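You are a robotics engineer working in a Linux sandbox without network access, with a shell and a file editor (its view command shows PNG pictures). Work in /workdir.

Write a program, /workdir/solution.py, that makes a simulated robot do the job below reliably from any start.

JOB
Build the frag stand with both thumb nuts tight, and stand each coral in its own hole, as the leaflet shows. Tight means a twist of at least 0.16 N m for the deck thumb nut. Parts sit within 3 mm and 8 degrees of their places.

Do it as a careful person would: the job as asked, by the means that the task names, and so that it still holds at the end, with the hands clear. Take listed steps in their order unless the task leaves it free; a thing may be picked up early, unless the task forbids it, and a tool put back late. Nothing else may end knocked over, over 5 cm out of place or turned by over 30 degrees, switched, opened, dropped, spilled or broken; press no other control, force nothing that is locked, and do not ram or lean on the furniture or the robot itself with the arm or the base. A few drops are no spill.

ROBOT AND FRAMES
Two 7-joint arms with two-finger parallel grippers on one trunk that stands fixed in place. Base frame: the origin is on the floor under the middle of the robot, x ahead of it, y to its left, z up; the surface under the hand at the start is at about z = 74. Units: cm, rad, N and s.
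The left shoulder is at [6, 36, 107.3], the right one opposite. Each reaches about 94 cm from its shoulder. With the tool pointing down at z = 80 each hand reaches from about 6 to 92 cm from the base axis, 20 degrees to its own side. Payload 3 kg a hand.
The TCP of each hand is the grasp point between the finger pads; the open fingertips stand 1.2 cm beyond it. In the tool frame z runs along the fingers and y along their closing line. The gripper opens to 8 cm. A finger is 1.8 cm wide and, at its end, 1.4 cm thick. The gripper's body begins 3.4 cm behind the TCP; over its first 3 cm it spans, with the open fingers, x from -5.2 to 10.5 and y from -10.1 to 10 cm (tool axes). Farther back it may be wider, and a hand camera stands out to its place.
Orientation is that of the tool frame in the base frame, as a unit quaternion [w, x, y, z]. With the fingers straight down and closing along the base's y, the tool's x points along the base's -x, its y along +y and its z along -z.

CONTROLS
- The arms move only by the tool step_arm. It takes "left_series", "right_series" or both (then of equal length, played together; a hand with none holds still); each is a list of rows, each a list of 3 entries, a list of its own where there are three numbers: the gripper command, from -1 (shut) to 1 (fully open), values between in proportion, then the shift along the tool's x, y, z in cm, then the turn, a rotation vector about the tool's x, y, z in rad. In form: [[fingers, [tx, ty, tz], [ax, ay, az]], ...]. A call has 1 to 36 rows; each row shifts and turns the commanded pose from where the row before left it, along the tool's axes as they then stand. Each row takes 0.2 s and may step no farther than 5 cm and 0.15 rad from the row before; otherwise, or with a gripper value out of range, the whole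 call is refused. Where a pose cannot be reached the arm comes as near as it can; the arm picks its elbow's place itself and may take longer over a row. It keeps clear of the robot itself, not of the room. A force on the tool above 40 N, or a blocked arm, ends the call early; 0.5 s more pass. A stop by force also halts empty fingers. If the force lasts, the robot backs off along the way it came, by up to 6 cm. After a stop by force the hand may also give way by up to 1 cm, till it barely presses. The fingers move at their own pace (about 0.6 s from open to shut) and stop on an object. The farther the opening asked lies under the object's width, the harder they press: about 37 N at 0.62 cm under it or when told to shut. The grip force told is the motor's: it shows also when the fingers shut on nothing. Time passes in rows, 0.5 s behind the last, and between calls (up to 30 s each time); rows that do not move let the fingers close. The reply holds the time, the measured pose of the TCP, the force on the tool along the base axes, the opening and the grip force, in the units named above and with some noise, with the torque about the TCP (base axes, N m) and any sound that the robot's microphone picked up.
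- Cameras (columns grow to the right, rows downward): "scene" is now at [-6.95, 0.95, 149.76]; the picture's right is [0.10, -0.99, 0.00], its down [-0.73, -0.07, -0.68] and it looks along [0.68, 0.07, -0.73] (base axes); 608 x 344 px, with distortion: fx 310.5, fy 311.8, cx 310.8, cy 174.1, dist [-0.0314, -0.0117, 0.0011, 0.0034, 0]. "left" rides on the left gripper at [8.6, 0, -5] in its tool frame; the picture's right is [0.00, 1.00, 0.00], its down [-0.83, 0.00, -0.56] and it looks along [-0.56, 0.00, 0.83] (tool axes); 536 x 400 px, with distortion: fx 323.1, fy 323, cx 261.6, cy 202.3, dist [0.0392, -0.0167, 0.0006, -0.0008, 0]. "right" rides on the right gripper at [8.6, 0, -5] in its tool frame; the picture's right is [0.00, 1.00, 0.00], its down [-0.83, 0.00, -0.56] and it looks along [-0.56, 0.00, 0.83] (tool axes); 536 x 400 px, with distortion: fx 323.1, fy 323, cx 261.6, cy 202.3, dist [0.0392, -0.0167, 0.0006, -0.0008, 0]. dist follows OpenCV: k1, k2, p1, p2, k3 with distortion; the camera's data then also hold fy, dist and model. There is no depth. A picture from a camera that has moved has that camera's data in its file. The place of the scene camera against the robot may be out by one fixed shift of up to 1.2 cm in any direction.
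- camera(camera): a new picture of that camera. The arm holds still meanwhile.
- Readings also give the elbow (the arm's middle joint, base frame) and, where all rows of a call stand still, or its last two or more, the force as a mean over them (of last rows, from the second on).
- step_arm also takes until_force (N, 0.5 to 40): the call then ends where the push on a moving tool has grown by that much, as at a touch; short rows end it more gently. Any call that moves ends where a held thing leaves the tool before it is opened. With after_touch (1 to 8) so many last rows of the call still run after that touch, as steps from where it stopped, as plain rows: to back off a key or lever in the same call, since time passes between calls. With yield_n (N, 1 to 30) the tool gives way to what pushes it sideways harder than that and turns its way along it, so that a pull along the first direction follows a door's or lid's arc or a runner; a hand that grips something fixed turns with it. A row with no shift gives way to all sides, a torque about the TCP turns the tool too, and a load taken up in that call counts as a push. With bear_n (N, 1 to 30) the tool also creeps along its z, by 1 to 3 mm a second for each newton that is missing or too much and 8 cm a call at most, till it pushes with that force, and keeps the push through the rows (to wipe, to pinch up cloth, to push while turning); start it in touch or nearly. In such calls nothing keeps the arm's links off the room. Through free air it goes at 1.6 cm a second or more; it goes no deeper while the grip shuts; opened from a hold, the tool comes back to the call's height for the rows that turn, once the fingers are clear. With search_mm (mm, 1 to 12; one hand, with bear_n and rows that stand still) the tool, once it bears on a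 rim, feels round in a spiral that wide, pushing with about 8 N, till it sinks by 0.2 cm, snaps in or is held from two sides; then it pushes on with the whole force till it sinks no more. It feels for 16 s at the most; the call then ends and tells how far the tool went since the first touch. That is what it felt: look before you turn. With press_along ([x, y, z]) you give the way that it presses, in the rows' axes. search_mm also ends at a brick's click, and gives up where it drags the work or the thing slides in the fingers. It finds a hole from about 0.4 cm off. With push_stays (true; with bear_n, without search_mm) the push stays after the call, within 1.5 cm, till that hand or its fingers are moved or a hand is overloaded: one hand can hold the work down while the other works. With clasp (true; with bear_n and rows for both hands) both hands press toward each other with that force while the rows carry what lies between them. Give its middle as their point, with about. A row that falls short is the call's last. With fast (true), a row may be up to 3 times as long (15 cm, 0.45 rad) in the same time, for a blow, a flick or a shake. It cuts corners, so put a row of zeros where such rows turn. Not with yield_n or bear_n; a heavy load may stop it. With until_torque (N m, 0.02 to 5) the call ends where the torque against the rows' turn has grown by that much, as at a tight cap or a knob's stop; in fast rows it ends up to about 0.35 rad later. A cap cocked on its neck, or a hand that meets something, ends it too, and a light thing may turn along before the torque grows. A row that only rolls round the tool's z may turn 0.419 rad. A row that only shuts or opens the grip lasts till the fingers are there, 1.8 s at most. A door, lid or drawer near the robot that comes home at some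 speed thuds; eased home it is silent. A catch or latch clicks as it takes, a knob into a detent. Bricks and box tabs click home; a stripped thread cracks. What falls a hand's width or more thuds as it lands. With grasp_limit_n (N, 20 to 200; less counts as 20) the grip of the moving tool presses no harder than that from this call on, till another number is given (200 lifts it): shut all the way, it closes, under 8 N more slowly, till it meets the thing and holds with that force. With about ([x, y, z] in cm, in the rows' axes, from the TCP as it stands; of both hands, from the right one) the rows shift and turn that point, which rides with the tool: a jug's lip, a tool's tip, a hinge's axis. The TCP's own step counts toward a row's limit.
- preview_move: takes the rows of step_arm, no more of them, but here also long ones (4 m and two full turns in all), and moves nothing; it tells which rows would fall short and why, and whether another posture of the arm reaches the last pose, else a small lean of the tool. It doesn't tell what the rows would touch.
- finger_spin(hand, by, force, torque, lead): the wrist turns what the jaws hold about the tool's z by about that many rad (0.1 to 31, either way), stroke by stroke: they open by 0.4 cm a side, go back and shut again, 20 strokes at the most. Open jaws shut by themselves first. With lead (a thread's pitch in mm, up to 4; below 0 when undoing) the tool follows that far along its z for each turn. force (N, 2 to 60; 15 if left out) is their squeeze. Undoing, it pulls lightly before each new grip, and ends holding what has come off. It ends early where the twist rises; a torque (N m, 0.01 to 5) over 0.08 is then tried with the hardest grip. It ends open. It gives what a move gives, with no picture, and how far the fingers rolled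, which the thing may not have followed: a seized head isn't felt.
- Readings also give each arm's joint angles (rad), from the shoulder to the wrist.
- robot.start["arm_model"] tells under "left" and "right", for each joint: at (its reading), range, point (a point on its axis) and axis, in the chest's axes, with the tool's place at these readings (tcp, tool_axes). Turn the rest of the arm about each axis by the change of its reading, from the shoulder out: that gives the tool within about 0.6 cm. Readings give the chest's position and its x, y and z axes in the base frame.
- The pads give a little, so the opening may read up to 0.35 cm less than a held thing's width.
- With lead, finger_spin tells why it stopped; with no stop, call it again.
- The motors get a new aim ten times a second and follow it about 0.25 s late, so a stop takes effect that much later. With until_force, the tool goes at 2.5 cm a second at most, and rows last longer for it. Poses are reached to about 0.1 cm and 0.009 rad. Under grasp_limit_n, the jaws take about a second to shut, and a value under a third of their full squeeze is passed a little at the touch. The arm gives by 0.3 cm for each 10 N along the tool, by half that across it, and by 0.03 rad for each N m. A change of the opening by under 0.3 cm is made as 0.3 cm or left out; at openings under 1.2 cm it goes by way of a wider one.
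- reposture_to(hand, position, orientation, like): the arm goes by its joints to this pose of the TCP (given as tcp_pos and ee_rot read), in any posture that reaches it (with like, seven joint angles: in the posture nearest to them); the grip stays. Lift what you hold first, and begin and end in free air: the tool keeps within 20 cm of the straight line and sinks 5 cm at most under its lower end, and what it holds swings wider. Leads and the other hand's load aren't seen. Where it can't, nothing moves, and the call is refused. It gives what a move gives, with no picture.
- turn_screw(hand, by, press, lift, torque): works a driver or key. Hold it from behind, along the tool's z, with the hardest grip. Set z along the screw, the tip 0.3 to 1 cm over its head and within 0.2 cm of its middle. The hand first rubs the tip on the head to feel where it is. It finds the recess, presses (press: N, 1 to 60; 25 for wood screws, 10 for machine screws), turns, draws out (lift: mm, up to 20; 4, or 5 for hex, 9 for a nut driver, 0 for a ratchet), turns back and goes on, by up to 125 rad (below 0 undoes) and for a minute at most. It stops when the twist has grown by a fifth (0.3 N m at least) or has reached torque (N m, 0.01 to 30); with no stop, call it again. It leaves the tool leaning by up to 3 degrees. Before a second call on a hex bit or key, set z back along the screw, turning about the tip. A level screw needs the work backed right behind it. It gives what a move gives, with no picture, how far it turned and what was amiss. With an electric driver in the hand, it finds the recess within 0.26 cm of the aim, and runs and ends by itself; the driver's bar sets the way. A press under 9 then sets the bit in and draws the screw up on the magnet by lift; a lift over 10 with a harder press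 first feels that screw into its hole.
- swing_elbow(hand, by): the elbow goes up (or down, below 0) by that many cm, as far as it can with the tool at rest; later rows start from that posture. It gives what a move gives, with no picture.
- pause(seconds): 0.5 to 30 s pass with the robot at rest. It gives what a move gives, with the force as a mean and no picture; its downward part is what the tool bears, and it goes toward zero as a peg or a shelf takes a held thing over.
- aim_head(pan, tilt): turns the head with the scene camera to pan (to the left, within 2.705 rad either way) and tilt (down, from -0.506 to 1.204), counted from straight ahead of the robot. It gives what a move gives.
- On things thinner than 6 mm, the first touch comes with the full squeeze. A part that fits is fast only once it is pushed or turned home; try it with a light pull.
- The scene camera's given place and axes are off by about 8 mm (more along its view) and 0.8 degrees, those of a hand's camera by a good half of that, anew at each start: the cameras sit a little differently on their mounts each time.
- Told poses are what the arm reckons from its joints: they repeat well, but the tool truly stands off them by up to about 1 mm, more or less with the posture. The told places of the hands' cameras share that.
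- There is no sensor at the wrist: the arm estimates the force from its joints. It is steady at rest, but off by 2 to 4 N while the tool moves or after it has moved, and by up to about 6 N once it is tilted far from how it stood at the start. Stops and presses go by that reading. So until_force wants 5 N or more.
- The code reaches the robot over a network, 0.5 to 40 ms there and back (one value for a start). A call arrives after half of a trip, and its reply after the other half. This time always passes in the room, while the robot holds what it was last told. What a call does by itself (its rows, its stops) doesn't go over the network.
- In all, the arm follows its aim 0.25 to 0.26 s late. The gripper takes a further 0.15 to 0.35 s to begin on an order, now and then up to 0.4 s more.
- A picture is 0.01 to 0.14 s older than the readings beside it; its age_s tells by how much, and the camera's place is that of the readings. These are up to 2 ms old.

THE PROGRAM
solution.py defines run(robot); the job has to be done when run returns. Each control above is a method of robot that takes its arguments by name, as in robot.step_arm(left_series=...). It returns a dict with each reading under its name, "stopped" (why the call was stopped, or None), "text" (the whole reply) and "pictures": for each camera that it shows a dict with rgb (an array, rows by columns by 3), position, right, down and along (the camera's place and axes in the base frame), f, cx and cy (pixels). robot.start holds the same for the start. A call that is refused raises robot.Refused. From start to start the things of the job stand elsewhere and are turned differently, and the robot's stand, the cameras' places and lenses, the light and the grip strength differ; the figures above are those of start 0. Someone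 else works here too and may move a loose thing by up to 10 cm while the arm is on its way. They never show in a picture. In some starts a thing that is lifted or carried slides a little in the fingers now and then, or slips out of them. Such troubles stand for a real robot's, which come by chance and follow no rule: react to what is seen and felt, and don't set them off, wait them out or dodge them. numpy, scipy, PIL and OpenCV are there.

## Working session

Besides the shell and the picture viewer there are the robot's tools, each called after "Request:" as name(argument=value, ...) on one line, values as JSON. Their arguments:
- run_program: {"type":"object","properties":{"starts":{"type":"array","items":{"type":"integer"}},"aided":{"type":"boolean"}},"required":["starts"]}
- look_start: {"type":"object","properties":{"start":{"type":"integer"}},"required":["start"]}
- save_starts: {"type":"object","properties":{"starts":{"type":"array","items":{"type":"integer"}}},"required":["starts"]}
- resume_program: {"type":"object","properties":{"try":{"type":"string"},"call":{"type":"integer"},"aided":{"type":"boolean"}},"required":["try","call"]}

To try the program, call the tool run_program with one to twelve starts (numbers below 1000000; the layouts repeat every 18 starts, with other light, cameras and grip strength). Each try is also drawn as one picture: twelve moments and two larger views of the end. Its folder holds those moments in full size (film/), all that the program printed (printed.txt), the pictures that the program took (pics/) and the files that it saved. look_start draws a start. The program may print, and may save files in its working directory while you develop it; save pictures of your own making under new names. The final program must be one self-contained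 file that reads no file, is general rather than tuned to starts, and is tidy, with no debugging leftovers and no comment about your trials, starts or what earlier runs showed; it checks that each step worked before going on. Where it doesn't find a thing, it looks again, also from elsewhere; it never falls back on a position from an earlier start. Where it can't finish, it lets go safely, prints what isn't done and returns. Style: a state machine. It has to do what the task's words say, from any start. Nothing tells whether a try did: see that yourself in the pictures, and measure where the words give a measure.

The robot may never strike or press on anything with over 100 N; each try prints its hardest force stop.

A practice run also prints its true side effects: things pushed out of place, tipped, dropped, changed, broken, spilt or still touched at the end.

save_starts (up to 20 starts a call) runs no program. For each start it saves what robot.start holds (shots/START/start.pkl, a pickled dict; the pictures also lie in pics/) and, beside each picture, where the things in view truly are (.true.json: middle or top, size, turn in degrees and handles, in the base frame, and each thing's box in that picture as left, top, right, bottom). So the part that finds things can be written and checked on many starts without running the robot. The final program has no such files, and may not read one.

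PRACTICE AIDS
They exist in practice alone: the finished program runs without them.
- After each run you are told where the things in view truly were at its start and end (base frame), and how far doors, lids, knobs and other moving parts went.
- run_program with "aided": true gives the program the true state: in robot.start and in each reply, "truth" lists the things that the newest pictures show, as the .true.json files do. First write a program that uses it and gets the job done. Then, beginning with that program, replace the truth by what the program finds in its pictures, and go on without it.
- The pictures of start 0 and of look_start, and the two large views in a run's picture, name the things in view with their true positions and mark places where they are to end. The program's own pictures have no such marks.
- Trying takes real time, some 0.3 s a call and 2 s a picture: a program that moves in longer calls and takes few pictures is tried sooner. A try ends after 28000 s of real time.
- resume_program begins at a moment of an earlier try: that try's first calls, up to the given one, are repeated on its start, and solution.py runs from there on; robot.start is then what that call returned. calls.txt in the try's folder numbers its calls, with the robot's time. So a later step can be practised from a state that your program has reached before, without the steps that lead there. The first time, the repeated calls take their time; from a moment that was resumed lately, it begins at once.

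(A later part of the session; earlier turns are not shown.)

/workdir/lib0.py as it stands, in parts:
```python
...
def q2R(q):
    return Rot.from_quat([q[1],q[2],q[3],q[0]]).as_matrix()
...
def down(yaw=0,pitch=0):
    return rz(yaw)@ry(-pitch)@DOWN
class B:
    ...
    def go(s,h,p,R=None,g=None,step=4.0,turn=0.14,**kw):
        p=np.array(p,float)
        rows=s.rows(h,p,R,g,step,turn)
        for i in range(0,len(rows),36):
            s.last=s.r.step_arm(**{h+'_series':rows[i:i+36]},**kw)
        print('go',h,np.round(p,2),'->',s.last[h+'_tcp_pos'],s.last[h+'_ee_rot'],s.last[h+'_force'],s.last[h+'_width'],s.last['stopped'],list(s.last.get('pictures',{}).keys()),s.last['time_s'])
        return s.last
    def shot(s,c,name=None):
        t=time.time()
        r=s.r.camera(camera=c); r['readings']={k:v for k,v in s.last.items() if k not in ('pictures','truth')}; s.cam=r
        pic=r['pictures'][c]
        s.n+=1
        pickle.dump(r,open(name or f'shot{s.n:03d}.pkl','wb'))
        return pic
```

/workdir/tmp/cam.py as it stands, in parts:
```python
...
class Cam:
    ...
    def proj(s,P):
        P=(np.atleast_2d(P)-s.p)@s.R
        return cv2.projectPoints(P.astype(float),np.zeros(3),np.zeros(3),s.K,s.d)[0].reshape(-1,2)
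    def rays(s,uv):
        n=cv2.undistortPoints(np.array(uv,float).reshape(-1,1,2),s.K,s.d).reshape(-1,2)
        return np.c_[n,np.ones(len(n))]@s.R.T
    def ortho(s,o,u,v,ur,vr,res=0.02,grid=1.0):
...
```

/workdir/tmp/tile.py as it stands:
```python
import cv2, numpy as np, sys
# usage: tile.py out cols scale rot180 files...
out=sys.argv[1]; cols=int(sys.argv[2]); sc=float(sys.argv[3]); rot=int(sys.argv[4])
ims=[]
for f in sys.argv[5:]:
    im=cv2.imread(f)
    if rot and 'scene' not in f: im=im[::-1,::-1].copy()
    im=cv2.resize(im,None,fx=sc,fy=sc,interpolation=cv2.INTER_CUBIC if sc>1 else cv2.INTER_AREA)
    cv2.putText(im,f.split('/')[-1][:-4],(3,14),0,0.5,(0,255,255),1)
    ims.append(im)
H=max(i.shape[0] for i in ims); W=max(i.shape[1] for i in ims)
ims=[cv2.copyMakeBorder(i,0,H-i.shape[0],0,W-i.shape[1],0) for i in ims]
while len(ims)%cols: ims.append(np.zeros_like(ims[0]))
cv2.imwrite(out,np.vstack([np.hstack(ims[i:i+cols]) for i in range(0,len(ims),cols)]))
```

View /workdir/tmp/a.png

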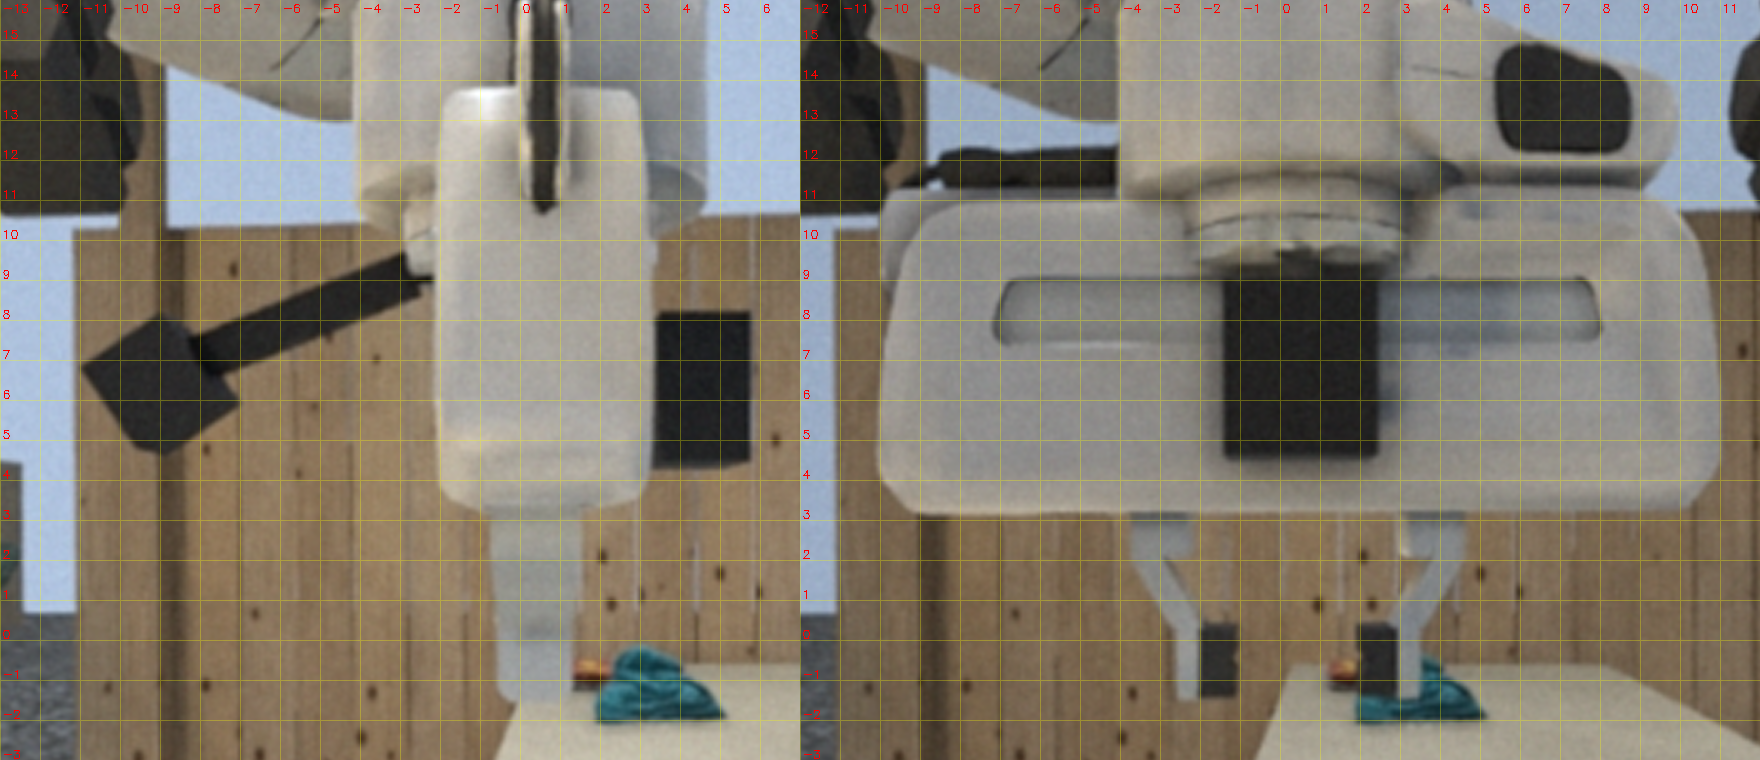

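```bash
cd /workdir; cat >> lib0.py <<'E'
CAMP=np.array([8.6,0,-5.]); CAMA=np.array([-0.562,0,0.827])
def viewpose(target,dist,yaw,pitch):
    R=down(yaw,pitch)
    return np.array(target,float)-R@(CAMA*dist)-R@CAMP,R
def view(b,h,target,dist,yaw,pitch):
    p,R=viewpose(target,dist,yaw,pitch)
    b.go(h,p,R); return b.shot(h)
E
cat > exp3.py <<'E'
def run(robot):
    b=B(robot)
    h='right'
    for yaw,pitch,d in [(0,-0.5,24),(0,0,24),(0.8,-0.2,24),(1.6,-0.4,24),(-0.8,-0.3,24),(0,0.4,24)]:
        view(b,h,[52,0,76.6],d,yaw,pitch)
    for yaw,pitch,d in [(0,-0.5,26),(0.4,0.1,26),(1.6,-0.4,26),(-0.8,-0.3,26)]:
        view(b,h,[67,3,76.6],d,yaw,pitch)
    for yaw,pitch,d in [(0,-0.5,18),(0.4,0.1,22),(1.6,-0.4,18),(-0.8,-0.3,18),(-0.8,0.2,24)]:
        view(b,h,[66,-23,76],d,yaw,pitch)
    # nut, corals close
    for T in ([49.6,-32.2,75],[51.4,-16.9,77],[46.5,-1,77]):
        for yaw,pitch,d in [(0,-0.5,12),(0.3,0.1,13),(0,0.55,15)]:
            view(b,h,T,d,yaw,pitch)
    view(b,h,[72.8,-13.3,77],14,0,0)
    view(b,h,[76,-4,80],13,0.3,0.3)
    view(b,h,[76,-4,80],14,-0.6,0.3)
    b.go(h,[50,-20,100],down(0,0))
    h='left'
    for yaw,pitch,d in [(0,-0.5,18),(0.4,0.1,22),(-1.6,-0.4,18),(0.8,-0.3,18),(-0.8,0.2,24)]:
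        view(b,h,[66,30,76],d,yaw,pitch)
    for T in ([51,26,76],):
        for yaw,pitch,d in [(0,-0.5,14),(0.3,0.1,15),(0,0.55,16)]:
            view(b,h,T,d,yaw,pitch)
E
cat lib0.py exp3.py > solution.py
```

```text
(no output)
```

Request:
run_program(starts=[0])

```text
start 0: the program ran to its end; ended at 81 s after 71 calls; force stops 0; side effects: none; picture: runs/007_start0/film.png
truly, at the start (base frame, cm): frag stand base middle [68.7, 6.7, 78.3], turned -66.0 degrees; upper deck middle [51.5, 2.1, 76.2], turned -87.0 degrees; deck spacer middle [55.2, 42.7, 76.0], turned -155.0 degrees; deck spacer middle [46.5, -1.0, 76.0], turned 99.0 degrees; purple branch coral middle [83.6, -20.1, 77.3], turned -142.0 degrees; green branch coral middle [64.2, -14.4, 77.3], turned 150.0 degrees; pink branch coral middle [78.8, 31.0, 77.3], turned -120.0 degrees; blue branch coral middle [58.5, -37.1, 77.3], turned -151.0 degrees; yellow branch coral middle [51.4, -16.9, 77.3], turned -61.0 degrees; red dome coral middle [52.1, 22.2, 76.2], turned -117.0 degrees; green polyp coral middle [72.8, -13.3, 76.1], turned -105.0 degrees; teal dome coral middle [48.2, 28.0, 76.2], turned 102.0 degrees; orange polyp coral middle [53.8, 28.0, 76.1], turned -169.0 degrees; yellow dome coral middle [50.9, -22.4, 76.2], turned 19.0 degrees; purple polyp coral middle [81.1, 39.4, 76.1], turned -93.0 degrees; deck thumb nut middle [78.4, 44.8, 74.8], turned 36.0 degrees
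truly, at the end (base frame, cm): frag stand base middle [68.7, 6.7, 78.3], turned -66.0 degrees; upper deck middle [51.5, 2.1, 76.2], turned -87.0 degrees; deck spacer middle [55.2, 42.7, 76.0], turned -155.0 degrees; deck spacer middle [46.5, -1.0, 76.0], turned 99.0 degrees; purple branch coral middle [83.6, -20.1, 77.3], turned -142.0 degrees; green branch coral middle [64.2, -14.4, 77.3], turned 150.0 degrees; pink branch coral middle [78.8, 31.0, 77.3], turned -120.0 degrees; blue branch coral middle [58.5, -37.1, 77.3], turned -151.0 degrees; yellow branch coral middle [52.1, -14.7, 76.7], turned -54.0 degrees; red dome coral middle [52.1, 22.2, 76.2], turned -117.0 degrees; green polyp coral middle [72.8, -13.3, 76.1], turned -105.0 degrees; teal dome coral middle [48.2, 28.0, 76.2], turned 102.0 degrees; orange polyp coral middle [53.8, 28.0, 76.1], turned -169.0 degrees; yellow dome coral middle [50.9, -22.4, 76.2], turned 19.0 degrees; purple polyp coral middle [81.1, 39.4, 76.1], turned -93.0 degrees; deck thumb nut middle [78.4, 44.8, 74.8], turned 36.0 degrees
e [] 34.0
go right [ 53.59 -32.2   78.43] -> [53.61, -32.19, 78.48] [-0.245, -0.002, 0.97, 0.003] [-0.4, 0.9, 2.0] 8.0 None [] 36.2
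go right [ 50.28 -31.99  80.85] -> [50.35, -31.96, 80.77] [0.049, -0.151, 0.987, 0.005] [0.8, 0.5, -1.0] 8.0 None [] 37.7
go right [ 45.87 -32.2   81.4 ] -> [45.84, -32.2, 81.39] [0.271, 0.002, 0.963, 0.0] [0.8, -0.6, -0.9] 8.0 None [] 41.1
go right [ 55.39 -16.9   80.43] -> [55.4, -16.92, 80.45] [-0.249, -0.001, 0.968, -0.004] [-0.1, -0.7, -2.8] 8.0 None [] 43.3
go right [ 52.08 -16.69  82.85] -> [52.06, -16.67, 82.82] [0.051, -0.146, 0.988, 0.01] [0.4, -1.5, 0.1] 8.0 None [] 44.9
go right [ 47.67 -16.9   83.4 ] -> [47.6, -16.9, 83.4] [0.272, 0.0, 0.962, 0.001] [2.0, -1.8, 0.3] 8.0 None [] 46.4
go right [50.49 -1.   80.43] -> [50.61, -0.99, 80.41] [-0.249, -0.001, 0.969, -0.005] [1.7, -1.3, -1.2] 8.0 None [] 48.9
go right [47.18 -0.79 82.85] -> [47.09, -0.81, 82.82] [0.051, -0.147, 0.988, 0.01] [1.3, -0.8, -2.0] 8.0 None [] 50.6
go right [42.77 -1.   83.4 ] -> [42.79, -1.16, 83.38] [0.272, 0.001, 0.962, 0.003] [2.3, -1.4, -1.4] 8.0 None [] 51.9
go right [ 73.53 -13.3   83.58] -> [73.57, -13.09, 83.61] [0.0, -0.001, 1.0, -0.004] [0.8, 0.6, -2.3] 8.0 None [] 54.3
go right [75.56 -4.14 85.88] -> [75.54, -4.24, 85.92] [0.148, -0.148, 0.978, 0.022] [0.9, -1.2, -0.8] 8.0 None [] 55.6
go right [74.97 -3.3  86.5 ] -> [74.97, -3.25, 86.49] [0.142, 0.293, 0.944, -0.043] [0.5, 0.0, 0.5] 8.0 None [] 57.7
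go right [ 50. -20. 100.] -> [50.0, -20.06, 99.97] [0.001, -0.002, 1.0, 0.004] [-0.4, -2.0, -0.3] 8.0 None [] 60.0
go left [69.41 30.   85.4 ] -> [69.34, 30.01, 85.31] [-0.249, 0.001, 0.969, 0.002] [-0.6, 0.3, -0.2] 8.0 None [] 62.3
go left [61.34 28.03 88.75] -> [61.39, 28.12, 88.83] [0.052, -0.199, 0.979, 0.009] [1.2, -0.6, -1.2] 8.0 None [] 64.1
go left [65.93 27.55 85.7 ] -> [65.95, 27.46, 85.66] [-0.139, 0.705, 0.681, 0.143] [-0.1, 2.0, 2.6] 8.0 None [] 67.6
go left [67.03 31.06 85.89] -> [67.0, 31.11, 85.93] [-0.141, -0.388, 0.909, -0.059] [-0.6, 0.7, 1.1] 8.0 None [] 71.8
go left [60.61 35.55 89.58] -> [60.61, 35.58, 89.57] [0.096, 0.389, 0.915, -0.037] [-1.1, 1.9, -1.1] 8.0 None [] 74.8
go left [54.8  26.   81.42] -> [54.68, 25.97, 81.42] [-0.249, -0.004, 0.969, 0.001] [-0.9, 0.2, 2.6] 8.0 None [] 76.9
go left [50.46 25.83 83.38] -> [50.42, 25.92, 83.44] [0.049, -0.147, 0.988, 0.007] [-1.1, 0.7, 1.1] 8.0 None [] 78.5
go left [46.36 26.   82.81] -> [46.51, 25.99, 82.87] [0.27, 0.002, 0.963, 0.0] [-1.8, 0.3, -0.5] 8.0 None [] 80.6
```

```bash
cd /workdir; P=runs/007_start0/pics; ls $P/*.png | xargs -n1 basename | tr '\n' ' '; python3 tmp/tile.py tmp/b.png 4 0.9 1 $(ls $P/*.png | grep -v 000_ | sed -n '16,27p')
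```

```text
000_left.png 000_right.png 000_scene.png 002_right.png 004_right.png 006_right.png 009_right.png 011_right.png 014_right.png 016_right.png 018_right.png 021_right.png 023_right.png 025_right.png 028_right.png 030_right.png 033_right.png 035_right.png 037_right.png 040_right.png 042_right.png 045_right.png 047_right.png 049_right.png 052_right.png 054_right.png 056_right.png 059_right.png 061_right.png 063_right.png 067_left.png 069_left.png 072_left.png 074_left.png 077_left.png 079_left.png 081_left.png 084_left.png 
```

View /workdir/tmp/b.png

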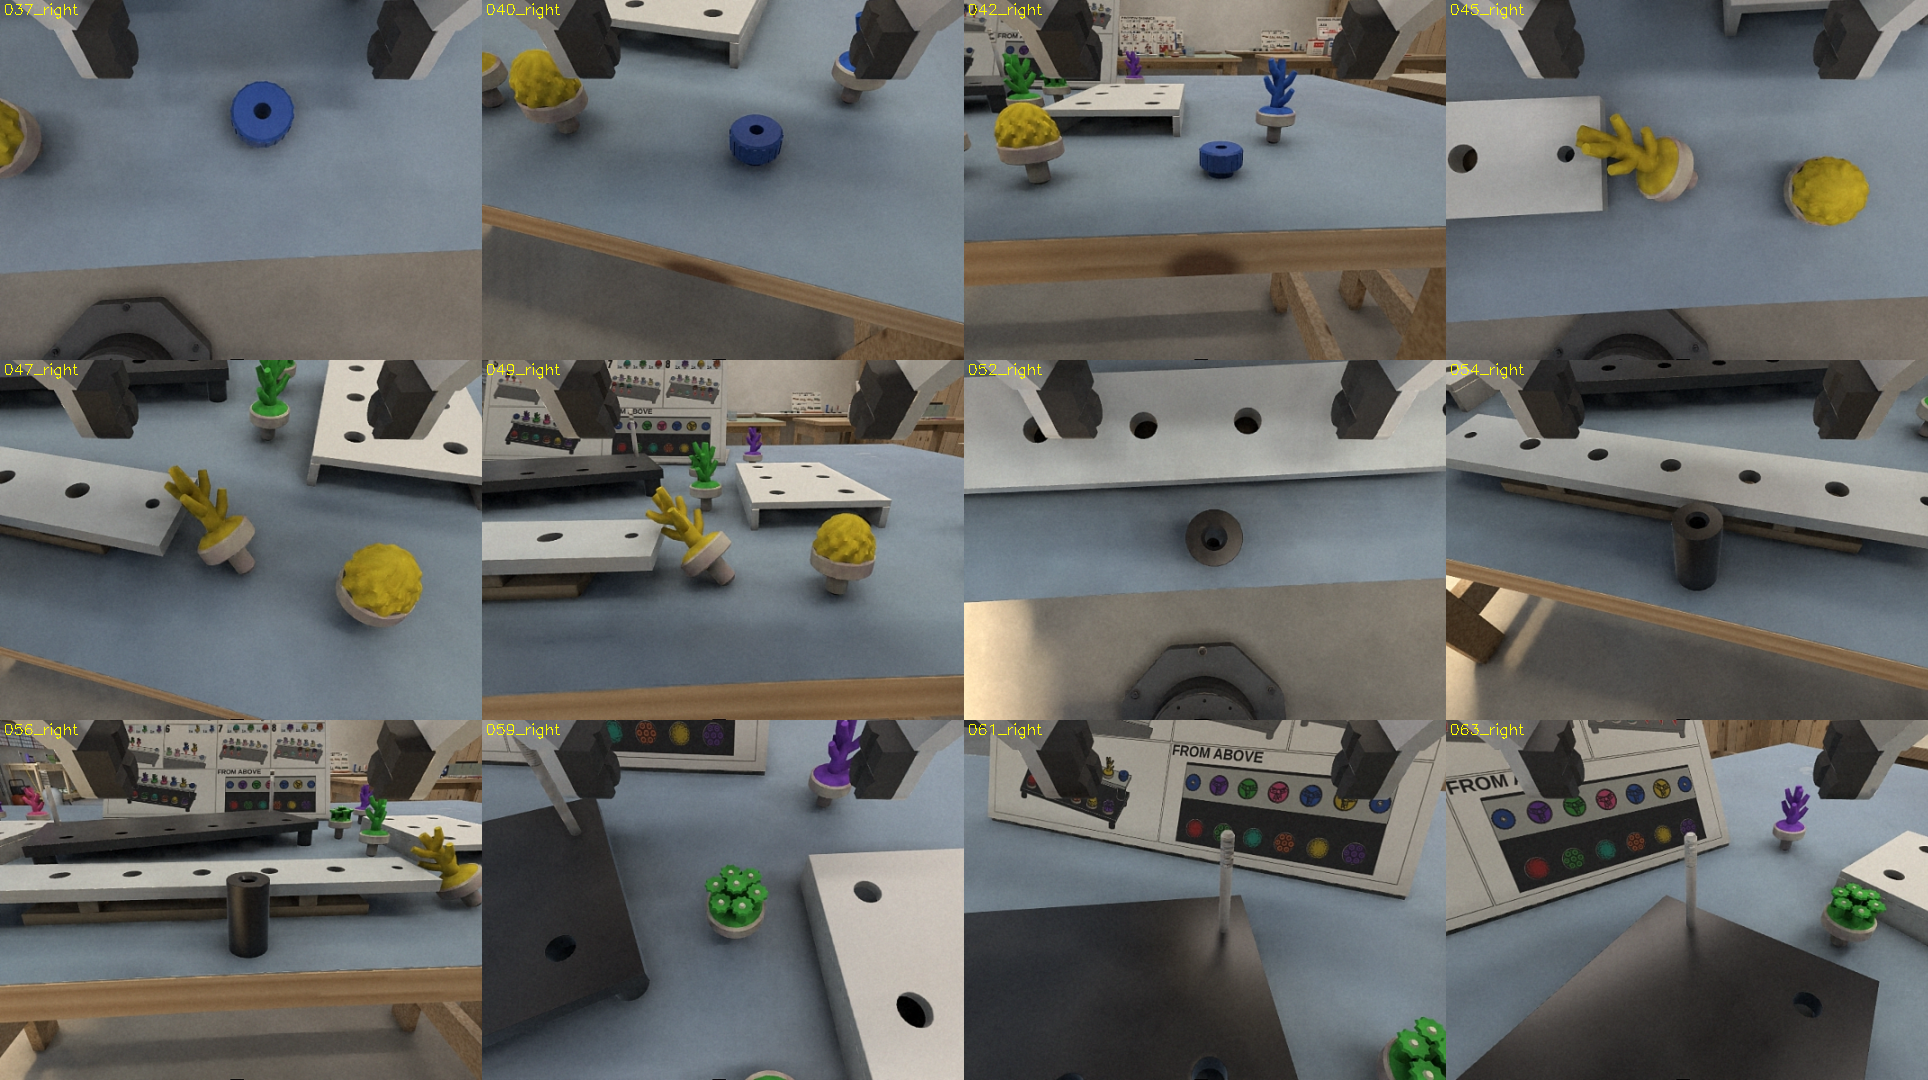

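```bash
cd /workdir; python3 - <<'E'
import pickle,glob,numpy as np
from lib0 import *
np.set_printoptions(precision=4,suppress=True)
for f in sorted(glob.glob('runs/007_start0/shot*.pkl'))[::3]:
    r=pickle.load(open(f,'rb'))
    h,p=list(r['pictures'].items())[0]
    rd=r['readings']
    R=q2R(rd[h+'_ee_rot']); t=np.array(rd[h+'_tcp_pos'])
    Rc=np.array([p['right'],p['down'],p['along']]).T
    print(h,R.T@(p['position']-t),(R.T@Rc)[:,2],(R.T@Rc)[:,0],p['age_s'])
for s in range(0,36,4):
    rd=pickle.load(open(f'shots/{s}/start.pkl','rb'))
    for h in ['left','right']:
        p=rd['pictures'][h]
        R=q2R(rd[h+'_ee_rot']); t=np.array(rd[h+'_tcp_pos'])
        Rc=np.array([p['right'],p['down'],p['along']]).T
        print(s,h,R.T@(p['position']-t),(R.T@Rc)[:,2],(R.T@Rc)[:,0],p['f'],p['cx'],p['cy'],p['dist'],p['rgb'].shape)
E
```

```text
right [ 8.6643  0.1487 -4.9458] [-0.5626  0.0019  0.8268] [ 0.001   1.     -0.0016] 0.036
right [ 8.6711  0.1444 -4.9756] [-0.5616 -0.0009  0.8275] [-0.0002  1.      0.001 ] 0.036
right [ 8.6742  0.1288 -4.9196] [-0.5624  0.0023  0.8269] [ 0.001   1.     -0.0021] 0.03
right [ 8.6694  0.1537 -4.9419] [-0.5643 -0.0005  0.8256] [-0.0013  1.     -0.0002] 0.046
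right [ 8.6469  0.1402 -4.9133] [-0.5637  0.      0.8259] [-0.001   1.     -0.0007] 0.02
right [ 8.6538  0.18   -4.9197] [-0.5628  0.0005  0.8266] [ 0.0007  1.     -0.0001] 0.029
right [ 8.6298  0.1487 -4.9516] [-0.5612  0.0017  0.8276] [ 0.0002  1.     -0.0019] 0.024
right [ 8.6467  0.1344 -4.9912] [-0.5616  0.0019  0.8274] [ 0.0007  1.     -0.0018] 0.016
right [ 8.6597  0.1578 -4.9414] [-0.5621  0.0014  0.8271] [-0.0019  1.     -0.0029] 0.027
left [ 8.6279  0.0441 -5.0797] [-0.5634  0.0022  0.8262] [ 0.0021  1.     -0.0011] 0.031
left [ 8.6076  0.0509 -5.0875] [-0.5633 -0.0003  0.8263] [-0.0019  1.     -0.001 ] 0.032
left [ 8.626   0.0552 -5.0877] [-0.5633  0.0002  0.8262] [-0.0019  1.     -0.0016] 0.036
0 left [ 8.6399  0.0673 -5.1   ] [-0.5624 -0.      0.8269] [-0.0014  1.     -0.0009] 323.1 261.6 202.3 [ 0.0392 -0.0167  0.0006 -0.0008  0.    ] (400, 536, 3)
0 right [ 8.66  0.14 -4.95] [-0.562   0.001   0.8272] [-0.0001  1.     -0.0013] 323.1 261.6 202.3 [ 0.0392 -0.0167  0.0006 -0.0008  0.    ] (400, 536, 3)
4 left [ 8.66  0.04 -5.06] [-0.5615 -0.0003  0.8275] [-0.0007  1.      0.    ] 323.1 261.6 202.3 [ 0.0392 -0.0167  0.0006 -0.0008  0.    ] (400, 536, 3)
4 right [ 8.67  0.14 -4.92] [-0.562  -0.0006  0.8272] [-0.001  1.     0.   ] 323.1 261.6 202.3 [ 0.0392 -0.0167  0.0006 -0.0008  0.    ] (400, 536, 3)
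8 left [ 8.6201  0.0446 -5.0827] [-0.5645  0.0009  0.8255] [ 0.0011  1.     -0.0004] 323.1 261.6 202.3 [ 0.0392 -0.0167  0.0006 -0.0008  0.    ] (400, 536, 3)
8 right [ 8.67  0.15 -4.91] [-0.5643  0.002   0.8255] [ 0.0024  1.     -0.0008] 323.1 261.6 202.3 [ 0.0392 -0.0167  0.0006 -0.0008  0.    ] (400, 536, 3)
12 left [ 8.62  0.06 -5.09] [-0.5627 -0.0009  0.8267] [0.0003 1.     0.0013] 323.1 261.6 202.3 [ 0.0392 -0.0167  0.0006 -0.0008  0.    ] (400, 536, 3)
12 right [ 8.69  0.19 -4.94] [-0.5627 -0.0009  0.8267] [-0.0009  1.      0.0005] 323.1 261.6 202.3 [ 0.0392 -0.0167  0.0006 -0.0008  0.    ] (400, 536, 3)
16 left [ 8.65  0.07 -5.09] [-0.5633  0.0003  0.8263] [ 0.      1.     -0.0003] 323.1 261.6 202.3 [ 0.0392 -0.0167  0.0006 -0.0008  0.    ] (400, 536, 3)
16 right [ 8.6701  0.1399 -4.9671] [-0.5636  0.      0.826 ] [-0.0001  1.     -0.0002] 323.1 261.6 202.3 [ 0.0392 -0.0167  0.0006 -0.0008  0.    ] (400, 536, 3)
20 left [ 8.62  0.06 -5.09] [-0.5609 -0.0004  0.8279] [-0.0005  1.      0.0001] 323.1 261.6 202.3 [ 0.0392 -0.0167  0.0006 -0.0008  0.    ] (400, 536, 3)
20 right [ 8.68  0.16 -4.95] [-0.5609 -0.0001  0.8279] [-0.0005  1.     -0.0002] 323.1 261.6 202.3 [ 0.0392 -0.0167  0.0006 -0.0008  0.    ] (400, 536, 3)
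24 left [ 8.63  0.03 -5.1 ] [-0.5626  0.0005  0.8267] [ 0.0002  1.     -0.0004] 323.1 261.6 202.3 [ 0.0392 -0.0167  0.0006 -0.0008  0.    ] (400, 536, 3)
24 right [ 8.6597  0.1373 -4.96  ] [-0.5624 -0.0003  0.8269] [-0.0014  1.     -0.0006] 323.1 261.6 202.3 [ 0.0392 -0.0167  0.0006 -0.0008  0.    ] (400, 536, 3)
28 left [ 8.65  0.07 -5.1 ] [-0.5618  0.0001  0.8273] [-0.001   1.     -0.0008] 323.1 261.6 202.3 [ 0.0392 -0.0167  0.0006 -0.0008  0.    ] (400, 536, 3)
28 right [ 8.66  0.15 -4.96] [-0.5626 -0.0005  0.8268] [-0.0012  1.     -0.0002] 323.1 261.6 202.3 [ 0.0392 -0.0167  0.0006 -0.0008  0.    ] (400, 536, 3)
32 left [ 8.63  0.05 -5.1 ] [-0.5634 -0.0014  0.8262] [-0.002   1.      0.0004] 323.1 261.6 202.3 [ 0.0392 -0.0167  0.0006 -0.0008  0.    ] (400, 536, 3)
32 right [ 8.6599  0.15   -4.9527] [-0.5635 -0.0018  0.8261] [-0.0022  1.      0.0007] 323.1 261.6 202.3 [ 0.0392 -0.0167  0.0006 -0.0008  0.    ] (400, 536, 3)
```

```bash
cd /workdir; cat > tmp/geo1.py <<'E'
import sys,glob,pickle; sys.path.insert(0,'/workdir/tmp'); sys.path.insert(0,'/workdir')
from cam import *
from lib0 import q2R
from scipy.optimize import least_squares
from scipy.spatial.transform import Rotation as Rot
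from scipy import ndimage as ndi
np.set_printoptions(precision=3,suppress=True,linewidth=150)
files=[f for f in sorted(glob.glob('/workdir/runs/007_start0/pics/*.png')) if '000_' not in f]
shots=[pickle.load(open(f,'rb')) for f in sorted(glob.glob('/workdir/runs/007_start0/shot*.pkl'))]
cams=[Cam(f) for f in files]
def blobs(c,z):
    g=cv2.cvtColor(c.img,cv2.COLOR_BGR2GRAY).astype(np.float32)
    bg=cv2.morphologyEx(cv2.GaussianBlur(g,(0,0),1),cv2.MORPH_CLOSE,cv2.getStructuringElement(2,(45,45)))
    m=((g<0.7*bg)&(bg>110)).astype(np.uint8)
    n,l,st,ce=cv2.connectedComponentsWithStats(m)
    out=[]
    for i in range(1,n):
        if 25<st[i,4]<1500:
            r=c.rays([ce[i]])[0]
            if r[2]<-0.2: out.append(c.p+r*(z-c.p[2])/r[2])
    return out
def circle(c,P,r0):
    g=cv2.cvtColor(c.img,cv2.COLOR_BGR2GRAY).astype(np.float32)
    P=np.array(P,float); r=r0
    a=np.arange(48)*np.pi/24; d=np.c_[np.cos(a),np.sin(a),0*a]
    for it,w in enumerate([.35,.2,.15]):
        t=np.linspace(-w,w,41)
        Q=P+d[:,None]*(r+t)[None,:,None]
        uv=c.proj(Q.reshape(-1,3))
        if uv.min()<1 or uv[:,0].max()>534 or uv[:,1].max()>398: return None
        v=ndi.map_coordinates(g,[uv[:,1],uv[:,0]],order=1).reshape(48,41)
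        gr=ndi.gaussian_filter1d(v,2.5,axis=1,order=1,mode='nearest')
        e=t[gr.argmax(1)]+r
        pts=P[:2]+d[:,:2]*e[:,None]
        f=least_squares(lambda x:np.linalg.norm(pts-x[:2],axis=1)-x[2],[P[0],P[1],r],loss='soft_l1',f_scale=.02)
        P[:2]=f.x[:2]; r=f.x[2]
        if not .2<r<.8: return None
    return P,r,np.sqrt(np.mean(f.fun**2))
if __name__=='__main__':
    obs=[]
    for i,c in enumerate(cams):
        for z,reg in [(76.6,lambda P:48<P[0]<55 and -14<P[1]<18),(76.0,lambda P:56<P[0]<76 and (-30<P[1]<-17 or 22<P[1]<38))]:
            for P in blobs(c,z):
                if reg(P):
                    o=circle(c,P,.5)
                    if o and o[2]<.03: obs.append((i,o[0],o[1],c.proj(o[0])[0]))
    feats=[];ids=[]
    for i,P,r,uv in obs:
        k=[j for j,F in enumerate(feats) if np.linalg.norm(F-P)<2.0]
        if k: ids.append(k[0])
        else: ids.append(len(feats)); feats.append(P.copy())
    cnt=np.bincount(ids); print(len(obs),cnt)
    keep=[k for k in range(len(obs)) if cnt[ids[k]]>=3]
    hand=[0 if 'right' in f else 1 for f in files]
    for mode in ['cam','tcp']:
        poses=[]
        for c,s,h in zip(cams,shots,hand):
            if mode=='cam': poses.append((c.p,c.R))
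            else:
                n=['right','left'][h]; rd=s['readings']; R=q2R(rd[n+'_ee_rot']); 
                poses.append((rd[n+'_tcp_pos']+R@np.array([[8.66,.145,-4.95],[8.63,.055,-5.09]][h]),R@np.array([[0,1,0],[-.8268,0,-.5625],[-.5625,0,.8268]]).T))
        def res(x):
            out=[]
            for k in keep:
                i=obs[k][0];c=cams[i];m=x[6*hand[i]:6*hand[i]+6]
                p,R=poses[i]
                p=p+R@m[:3]; R=R@Rot.from_rotvec(m[3:]).as_matrix()
                F=x[12+3*ids[k]:15+3*ids[k]]
                q=R.T@(F-p); n=cv2.undistortPoints(obs[k][3].reshape(1,1,2),c.K,c.d).ravel()
                out+=list((q[:2]/q[2]-n)*323)
            return np.r_[out,(x[12:]-np.ravel(feats))*1e-3]
        f=least_squares(res,np.r_[np.zeros(12),np.ravel(feats)])
        print(mode,'rms px',np.sqrt(np.mean(f.fun[:2*len(keep)]**2)),f.x[:3],f.x[3:6]*1000,f.x[6:9],f.x[9:12]*1000)
        if mode=='cam':
            F=f.x[12:].reshape(-1,3); np.save('/workdir/tmp/mount0.npy',f.x[:12])
            for j in np.lexsort((F[:,1],)):
                if cnt[j]>=3: print(j,cnt[j],F[j],np.mean([obs[k][2] for k in keep if ids[k]==j]).round(3))
            r=f.fun[:2*len(keep)].reshape(-1,2); v=np.array([obs[k][0] for k in keep])
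            print([(int(i),r[v==i].mean(0).round(2).tolist()) for i in sorted(set(v))])
E
python3 tmp/geo1.py
```

```text
135 [10  8  9 11 10 10  9  5  7  6  7  5  7  5  6  5  6  5  4]
cam rms px 0.2927448915431258 [ 0.021 -0.05   0.01 ] [-1.884  3.631 -6.673] [-0.445  0.263 -0.194] [ 5.306  1.546 -5.947]
9 6 [ 62.439 -26.711  76.315] 0.694
11 5 [ 68.235 -26.357  76.289] 0.693
13 5 [ 74.024 -26.003  76.29 ] 0.69
7 5 [ 62.069 -20.719  76.323] 0.689
10 7 [ 67.87  -20.366  76.306] 0.694
12 7 [ 73.653 -20.015  76.307] 0.694
6 9 [ 52.308 -11.292  76.529] 0.357
5 10 [52.044 -7.012 76.54 ] 0.604
4 10 [51.761 -2.415 76.544] 0.603
3 11 [51.478  2.173 76.554] 0.604
2 9 [51.192  6.762 76.549] 0.603
0 10 [50.918 11.355 76.552] 0.604
1 8 [50.664 15.653 76.563] 0.351
8 7 [59.267 26.144 76.362] 0.667
16 6 [65.064 26.486 76.356] 0.659
18 4 [70.89  26.829 76.306] 0.666
14 6 [58.911 32.135 76.363] 0.665
15 5 [64.719 32.492 76.323] 0.654
17 5 [70.521 32.842 76.319] 0.665
[(0, [-0.62, 0.03]), (1, [0.14, -0.18]), (2, [-0.29, 0.49]), (3, [-0.03, -0.15]), (4, [0.27, 0.0]), (5, [0.2, 0.35]), (6, [-0.62, -0.31]), (7, [0.44, -0.18]), (8, [0.12, -0.14]), (9, [-0.23, 0.24]), (10, [-0.38, -0.05]), (11, [0.05, -0.16]), (12, [-0.03, 0.09]), (13, [0.05, -0.1]), (14, [0.2, 0.55]), (16, [0.12, -0.01]), (18, [-0.17, 0.05]), (19, [0.46, -0.11]), (20, [0.3, -0.73]), (21, [-0.26, -0.32]), (22, [0.11, -0.03]), (23, [0.17, -0.16]), (24, [0.0, -0.14]), (26, [-0.06, -0.18]), (27, [-0.2, 0.23]), (28, [0.21, 0.49]), (29, [-0.1, -0.03]), (30, [0.1, -0.36]), (31, [-0.07, 0.04]), (33, [0.28, -0.47]), (34, [-0.52, -0.5])]
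tcp rms px 0.2757438058505333 [ 0.02  -0.045  0.011] [-1.419  3.865 -4.539] [-0.428  0.267 -0.232] [ 5.231 -0.029 -4.699]
```

```bash
cd /workdir; cat > tmp/geo2.py <<'E'
from geo1 import *
m=np.load('/workdir/tmp/mount0.npy')
def fix(c,h):
    x=m[6*h:6*h+6]; c.p=c.p+c.R@x[:3]; c.R=c.R@Rot.from_rotvec(x[3:]).as_matrix(); return c
C={f.split('/')[-1][:3]:fix(c,0 if 'right' in f else 1) for f,c in zip(files,cams)}
def side(c,P,w=2.5,h=7,res=0.0125):
    d=np.array(P,float)-c.p; d[2]=0; d/=np.linalg.norm(d); u=np.array([d[1],-d[0],0])
    print('elev',np.degrees(np.arctan2(c.p[2]-76,np.linalg.norm((c.p-P)[:2]))))
    return c.ortho([P[0],P[1],74],u,[0,0,1],(-w,w),(-1,h),res,0.5)
if __name__=='__main__':
    c0=fix(Cam('/workdir/runs/005_start0/pics/025_right'),0)
    ims=[side(C['042'],[50.9,-22.4,74]),side(C['042'],[58.5,-37.1,74]),side(C['042'],[49.6,-33.3,74]),side(C['049'],[52.1,-15.3,74]),side(c0,[46.5,-1,74],2)]
    cv2.imwrite('/workdir/tmp/a.png',np.hstack(ims))
    a=np.radians(-66.0); u=np.array([np.cos(a),np.sin(a),0]); v=np.array([-u[1],u[0],0])
    for z in (76.6,):
        b=[C[k].ortho([68.7,6.7,z],u,v,(-17,17),(-8,8),0.035) for k in ('016','018')]
    cv2.imwrite('/workdir/tmp/b.png',np.hstack(b))
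    cv2.imwrite('/workdir/tmp/c.png',np.vstack([cv2.imread('/workdir/tmp/a.png')[:,:1920],cv2.imread('/workdir/tmp/b.png')[:,:1920]]))
E
cd tmp; python3 geo2.py
```

```text
elev 15.775519131228966
elev 12.242929258621047
elev 20.06292501735534
elev 25.91293710526427
elev 4.184287781459606
```

View /workdir/tmp/c.png

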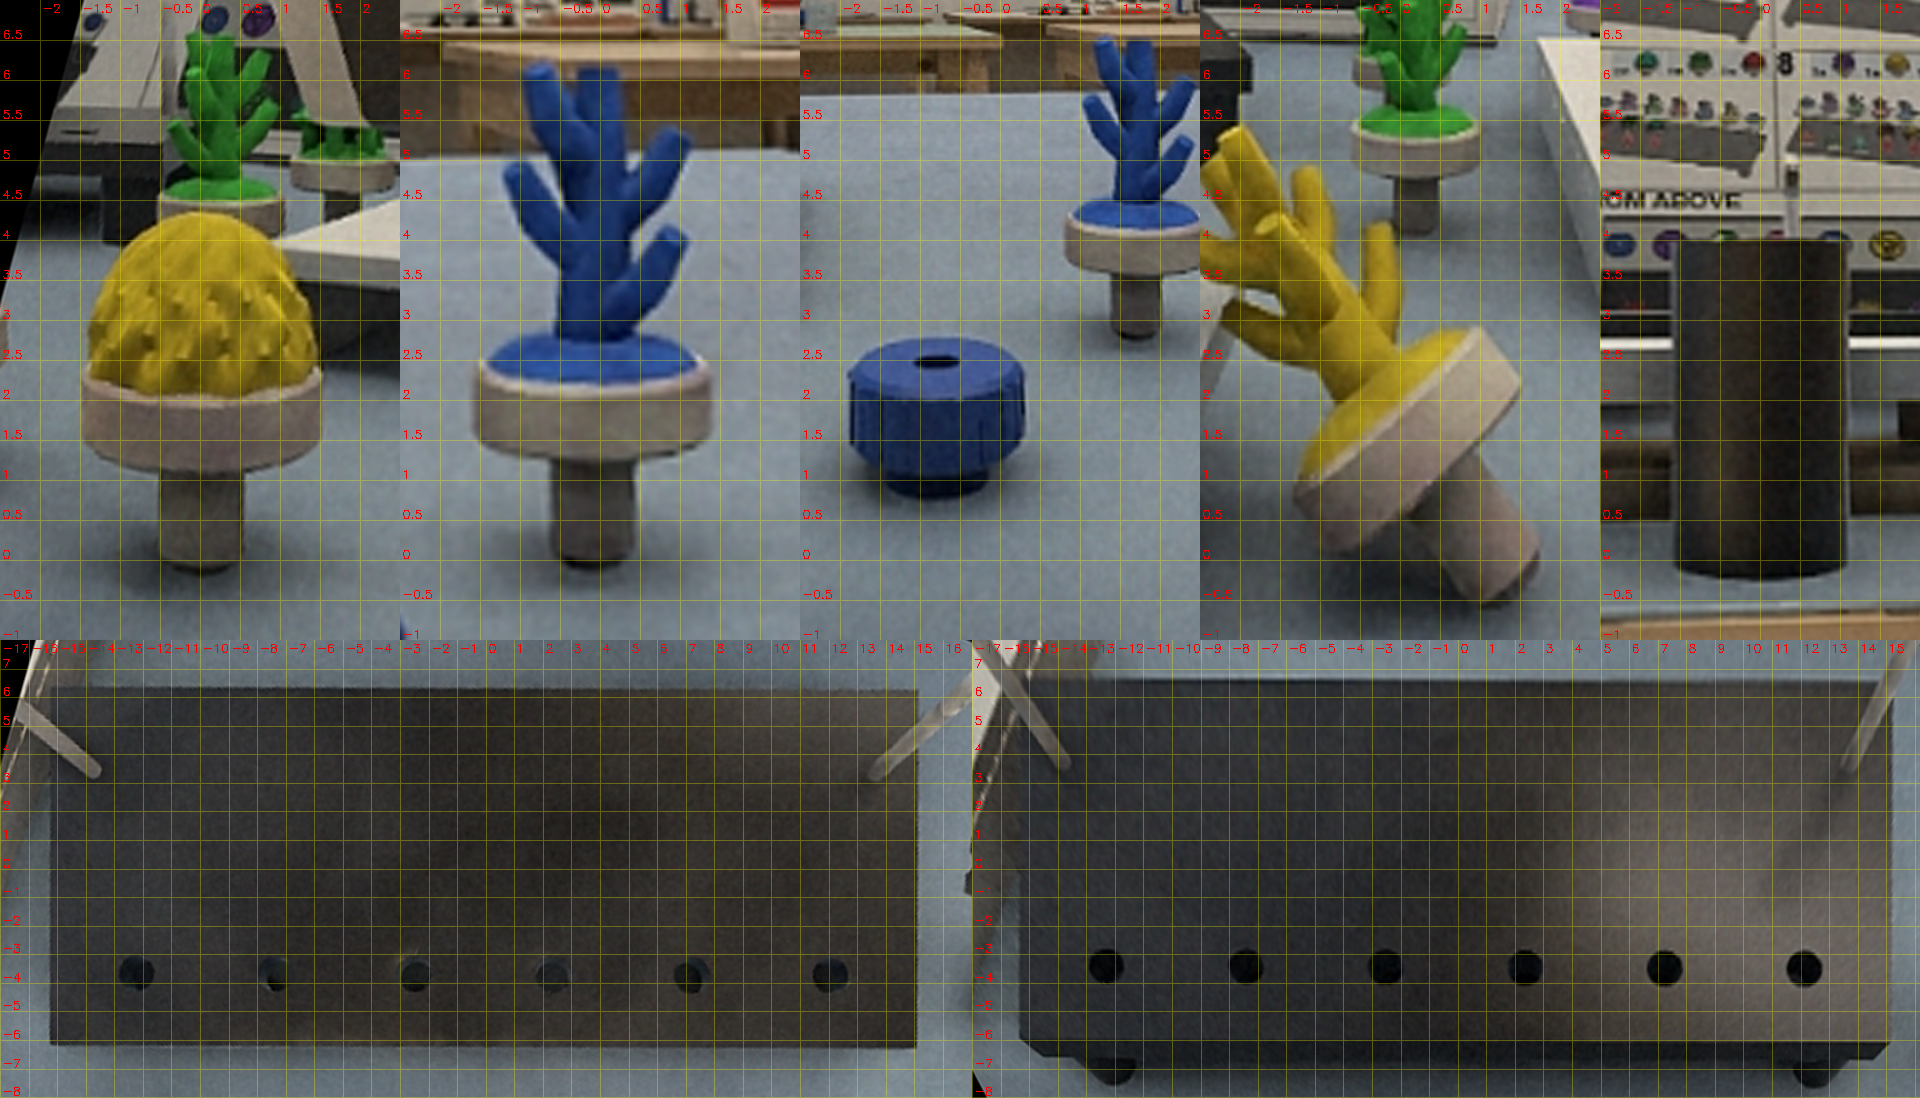

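```bash
cd /workdir/tmp; cat > geo3.py <<'E'
from geo2 import *
# silhouette fit of the base plate: x,y,yaw,L,W,ztop,zbot
def model(x,c):
    X,Y,a,L,W,zt,zb=x[:7]
    u=np.array([np.cos(a),np.sin(a),0]);v=np.array([-u[1],u[0],0]);o=np.array([X,Y,0.])
    P=[];Q=[]
    for n,t,d,l in [(u,v,L/2,W/2),(-u,v,L/2,W/2),(v,u,W/2,L/2),(-v,u,W/2,L/2)]:
        s=np.linspace(-.75,.75,int(l*0+40))*l
        near=(c.p-o)@n>d
        p=o+n*d+s[:,None]*t+[0,0,zb if near else zt]
        P.append(p);Q.append(p+n*.05+[0,0,-.05 if near else .05])
    return np.vstack(P),np.vstack(Q)
def measure(c,P,Q,reach,T=None):
    g=cv2.cvtColor(c.img,cv2.COLOR_BGR2GRAY).astype(np.float32)
    uv=c.proj(P);tt=np.gradient(uv,axis=0);tt/=np.linalg.norm(tt,axis=1)[:,None];n=np.c_[tt[:,1],-tt[:,0]]
    n*=np.sign(((c.proj(Q)-uv)*n).sum(1))[:,None]
    t=np.arange(-reach,reach+.01,.1)
    S=uv[:,None]+n[:,None]*t[None,:,None]
    ok=(S[...,0].min(1)>0)&(S[...,0].max(1)<535)&(S[...,1].min(1)>0)&(S[...,1].max(1)<300)&(((P-c.p)@c.R[:,2])>3)
    v=ndi.map_coordinates(g,[S[...,1],S[...,0]],order=1)
    gr=ndi.gaussian_filter1d(v,7,axis=1,order=1,mode='nearest')
    k=gr.argmax(1); ok&=gr.max(1)>.8
    return uv+n*t[k][:,None],n,ok
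keys=['002','004','006','009','011','014','016','018','021','023','059','061','063','067','069','072']
x=np.array([68.7,6.7,np.radians(-66),30,12.4,76.8,76.0])
for reach in (6,3,2):
    M=[measure(C[k],*model(x,C[k]),reach) for k in keys]
    def res(x): return np.concatenate([(((C[k].proj(model(x,C[k])[0])-m[0])*m[1]).sum(1))[m[2]] for k,m in zip(keys,M)])
    f=least_squares(res,x,loss='cauchy',f_scale=.4); x=f.x
    print(x,np.degrees(x[2]),np.median(abs(f.fun)),len(f.fun))
a=x[2];u=np.array([np.cos(a),np.sin(a),0]);v=np.array([-u[1],u[0],0]);o=np.array([x[0],x[1],0])
for k in ['018','004','014','016','023']:
    for uu in np.linspace(-12,12,6):
        r=circle(C[k],o+u*uu-v*3.7+[0,0,x[5]],.6)
        if r and r[2]<.03: print(k,np.round([(r[0]-o)@u,(r[0]-o)@v,r[1]],3),end=' ')
    print()
ims=[side(C[k],o+u*s+v*3.5,1.5,9.5,0.015) for k,s in [('061',13.5),('063',13.5),('056',13.5),('056',-13.5),('014',13.5),('014',-13.5)]]
ims.append(side(C['042'],[49.0,-34.4,74],2,9.5,.015))
cv2.imwrite('a.png',np.hstack(ims)); print(o+u*13.5+v*3.5,o-u*13.5+v*3.5)
E
python3 geo3.py
```

```text
[68.627  6.727 -1.157 29.95  12.351 76.958 76.524] -66.26315621284115 0.15181095594715108 618
[68.629  6.728 -1.156 29.957 12.36  76.951 76.554] -66.26215938821204 0.15581349992739343 619
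[68.629  6.727 -1.157 29.957 12.361 76.95  76.552] -66.2639801013207 0.1879859207487543 624
018 [-11.981  -3.692   0.601] 018 [-7.18  -3.691  0.599] 018 [-2.385 -3.681  0.604] 018 [ 2.414 -3.682  0.607] 018 [ 7.213 -3.685  0.616] 018 [12.016 -3.683  0.618] 
004 [-7.181 -3.674  0.593] 004 [-2.369 -3.681  0.598] 004 [ 2.429 -3.693  0.601] 004 [ 7.221 -3.673  0.581] 004 [12.015 -3.692  0.597] 

016 [-2.343 -3.804  0.517] 
023 [-12.002  -3.724   0.606] 
elev 46.482411704281965
elev 45.92006085181769
elev 8.95646302473795
elev 9.995340564374603
elev 16.361236413029342
elev 18.454691395287483
elev 20.67238162820149
[77.267 -4.222  0.   ] [66.399 20.494  0.   ]
```

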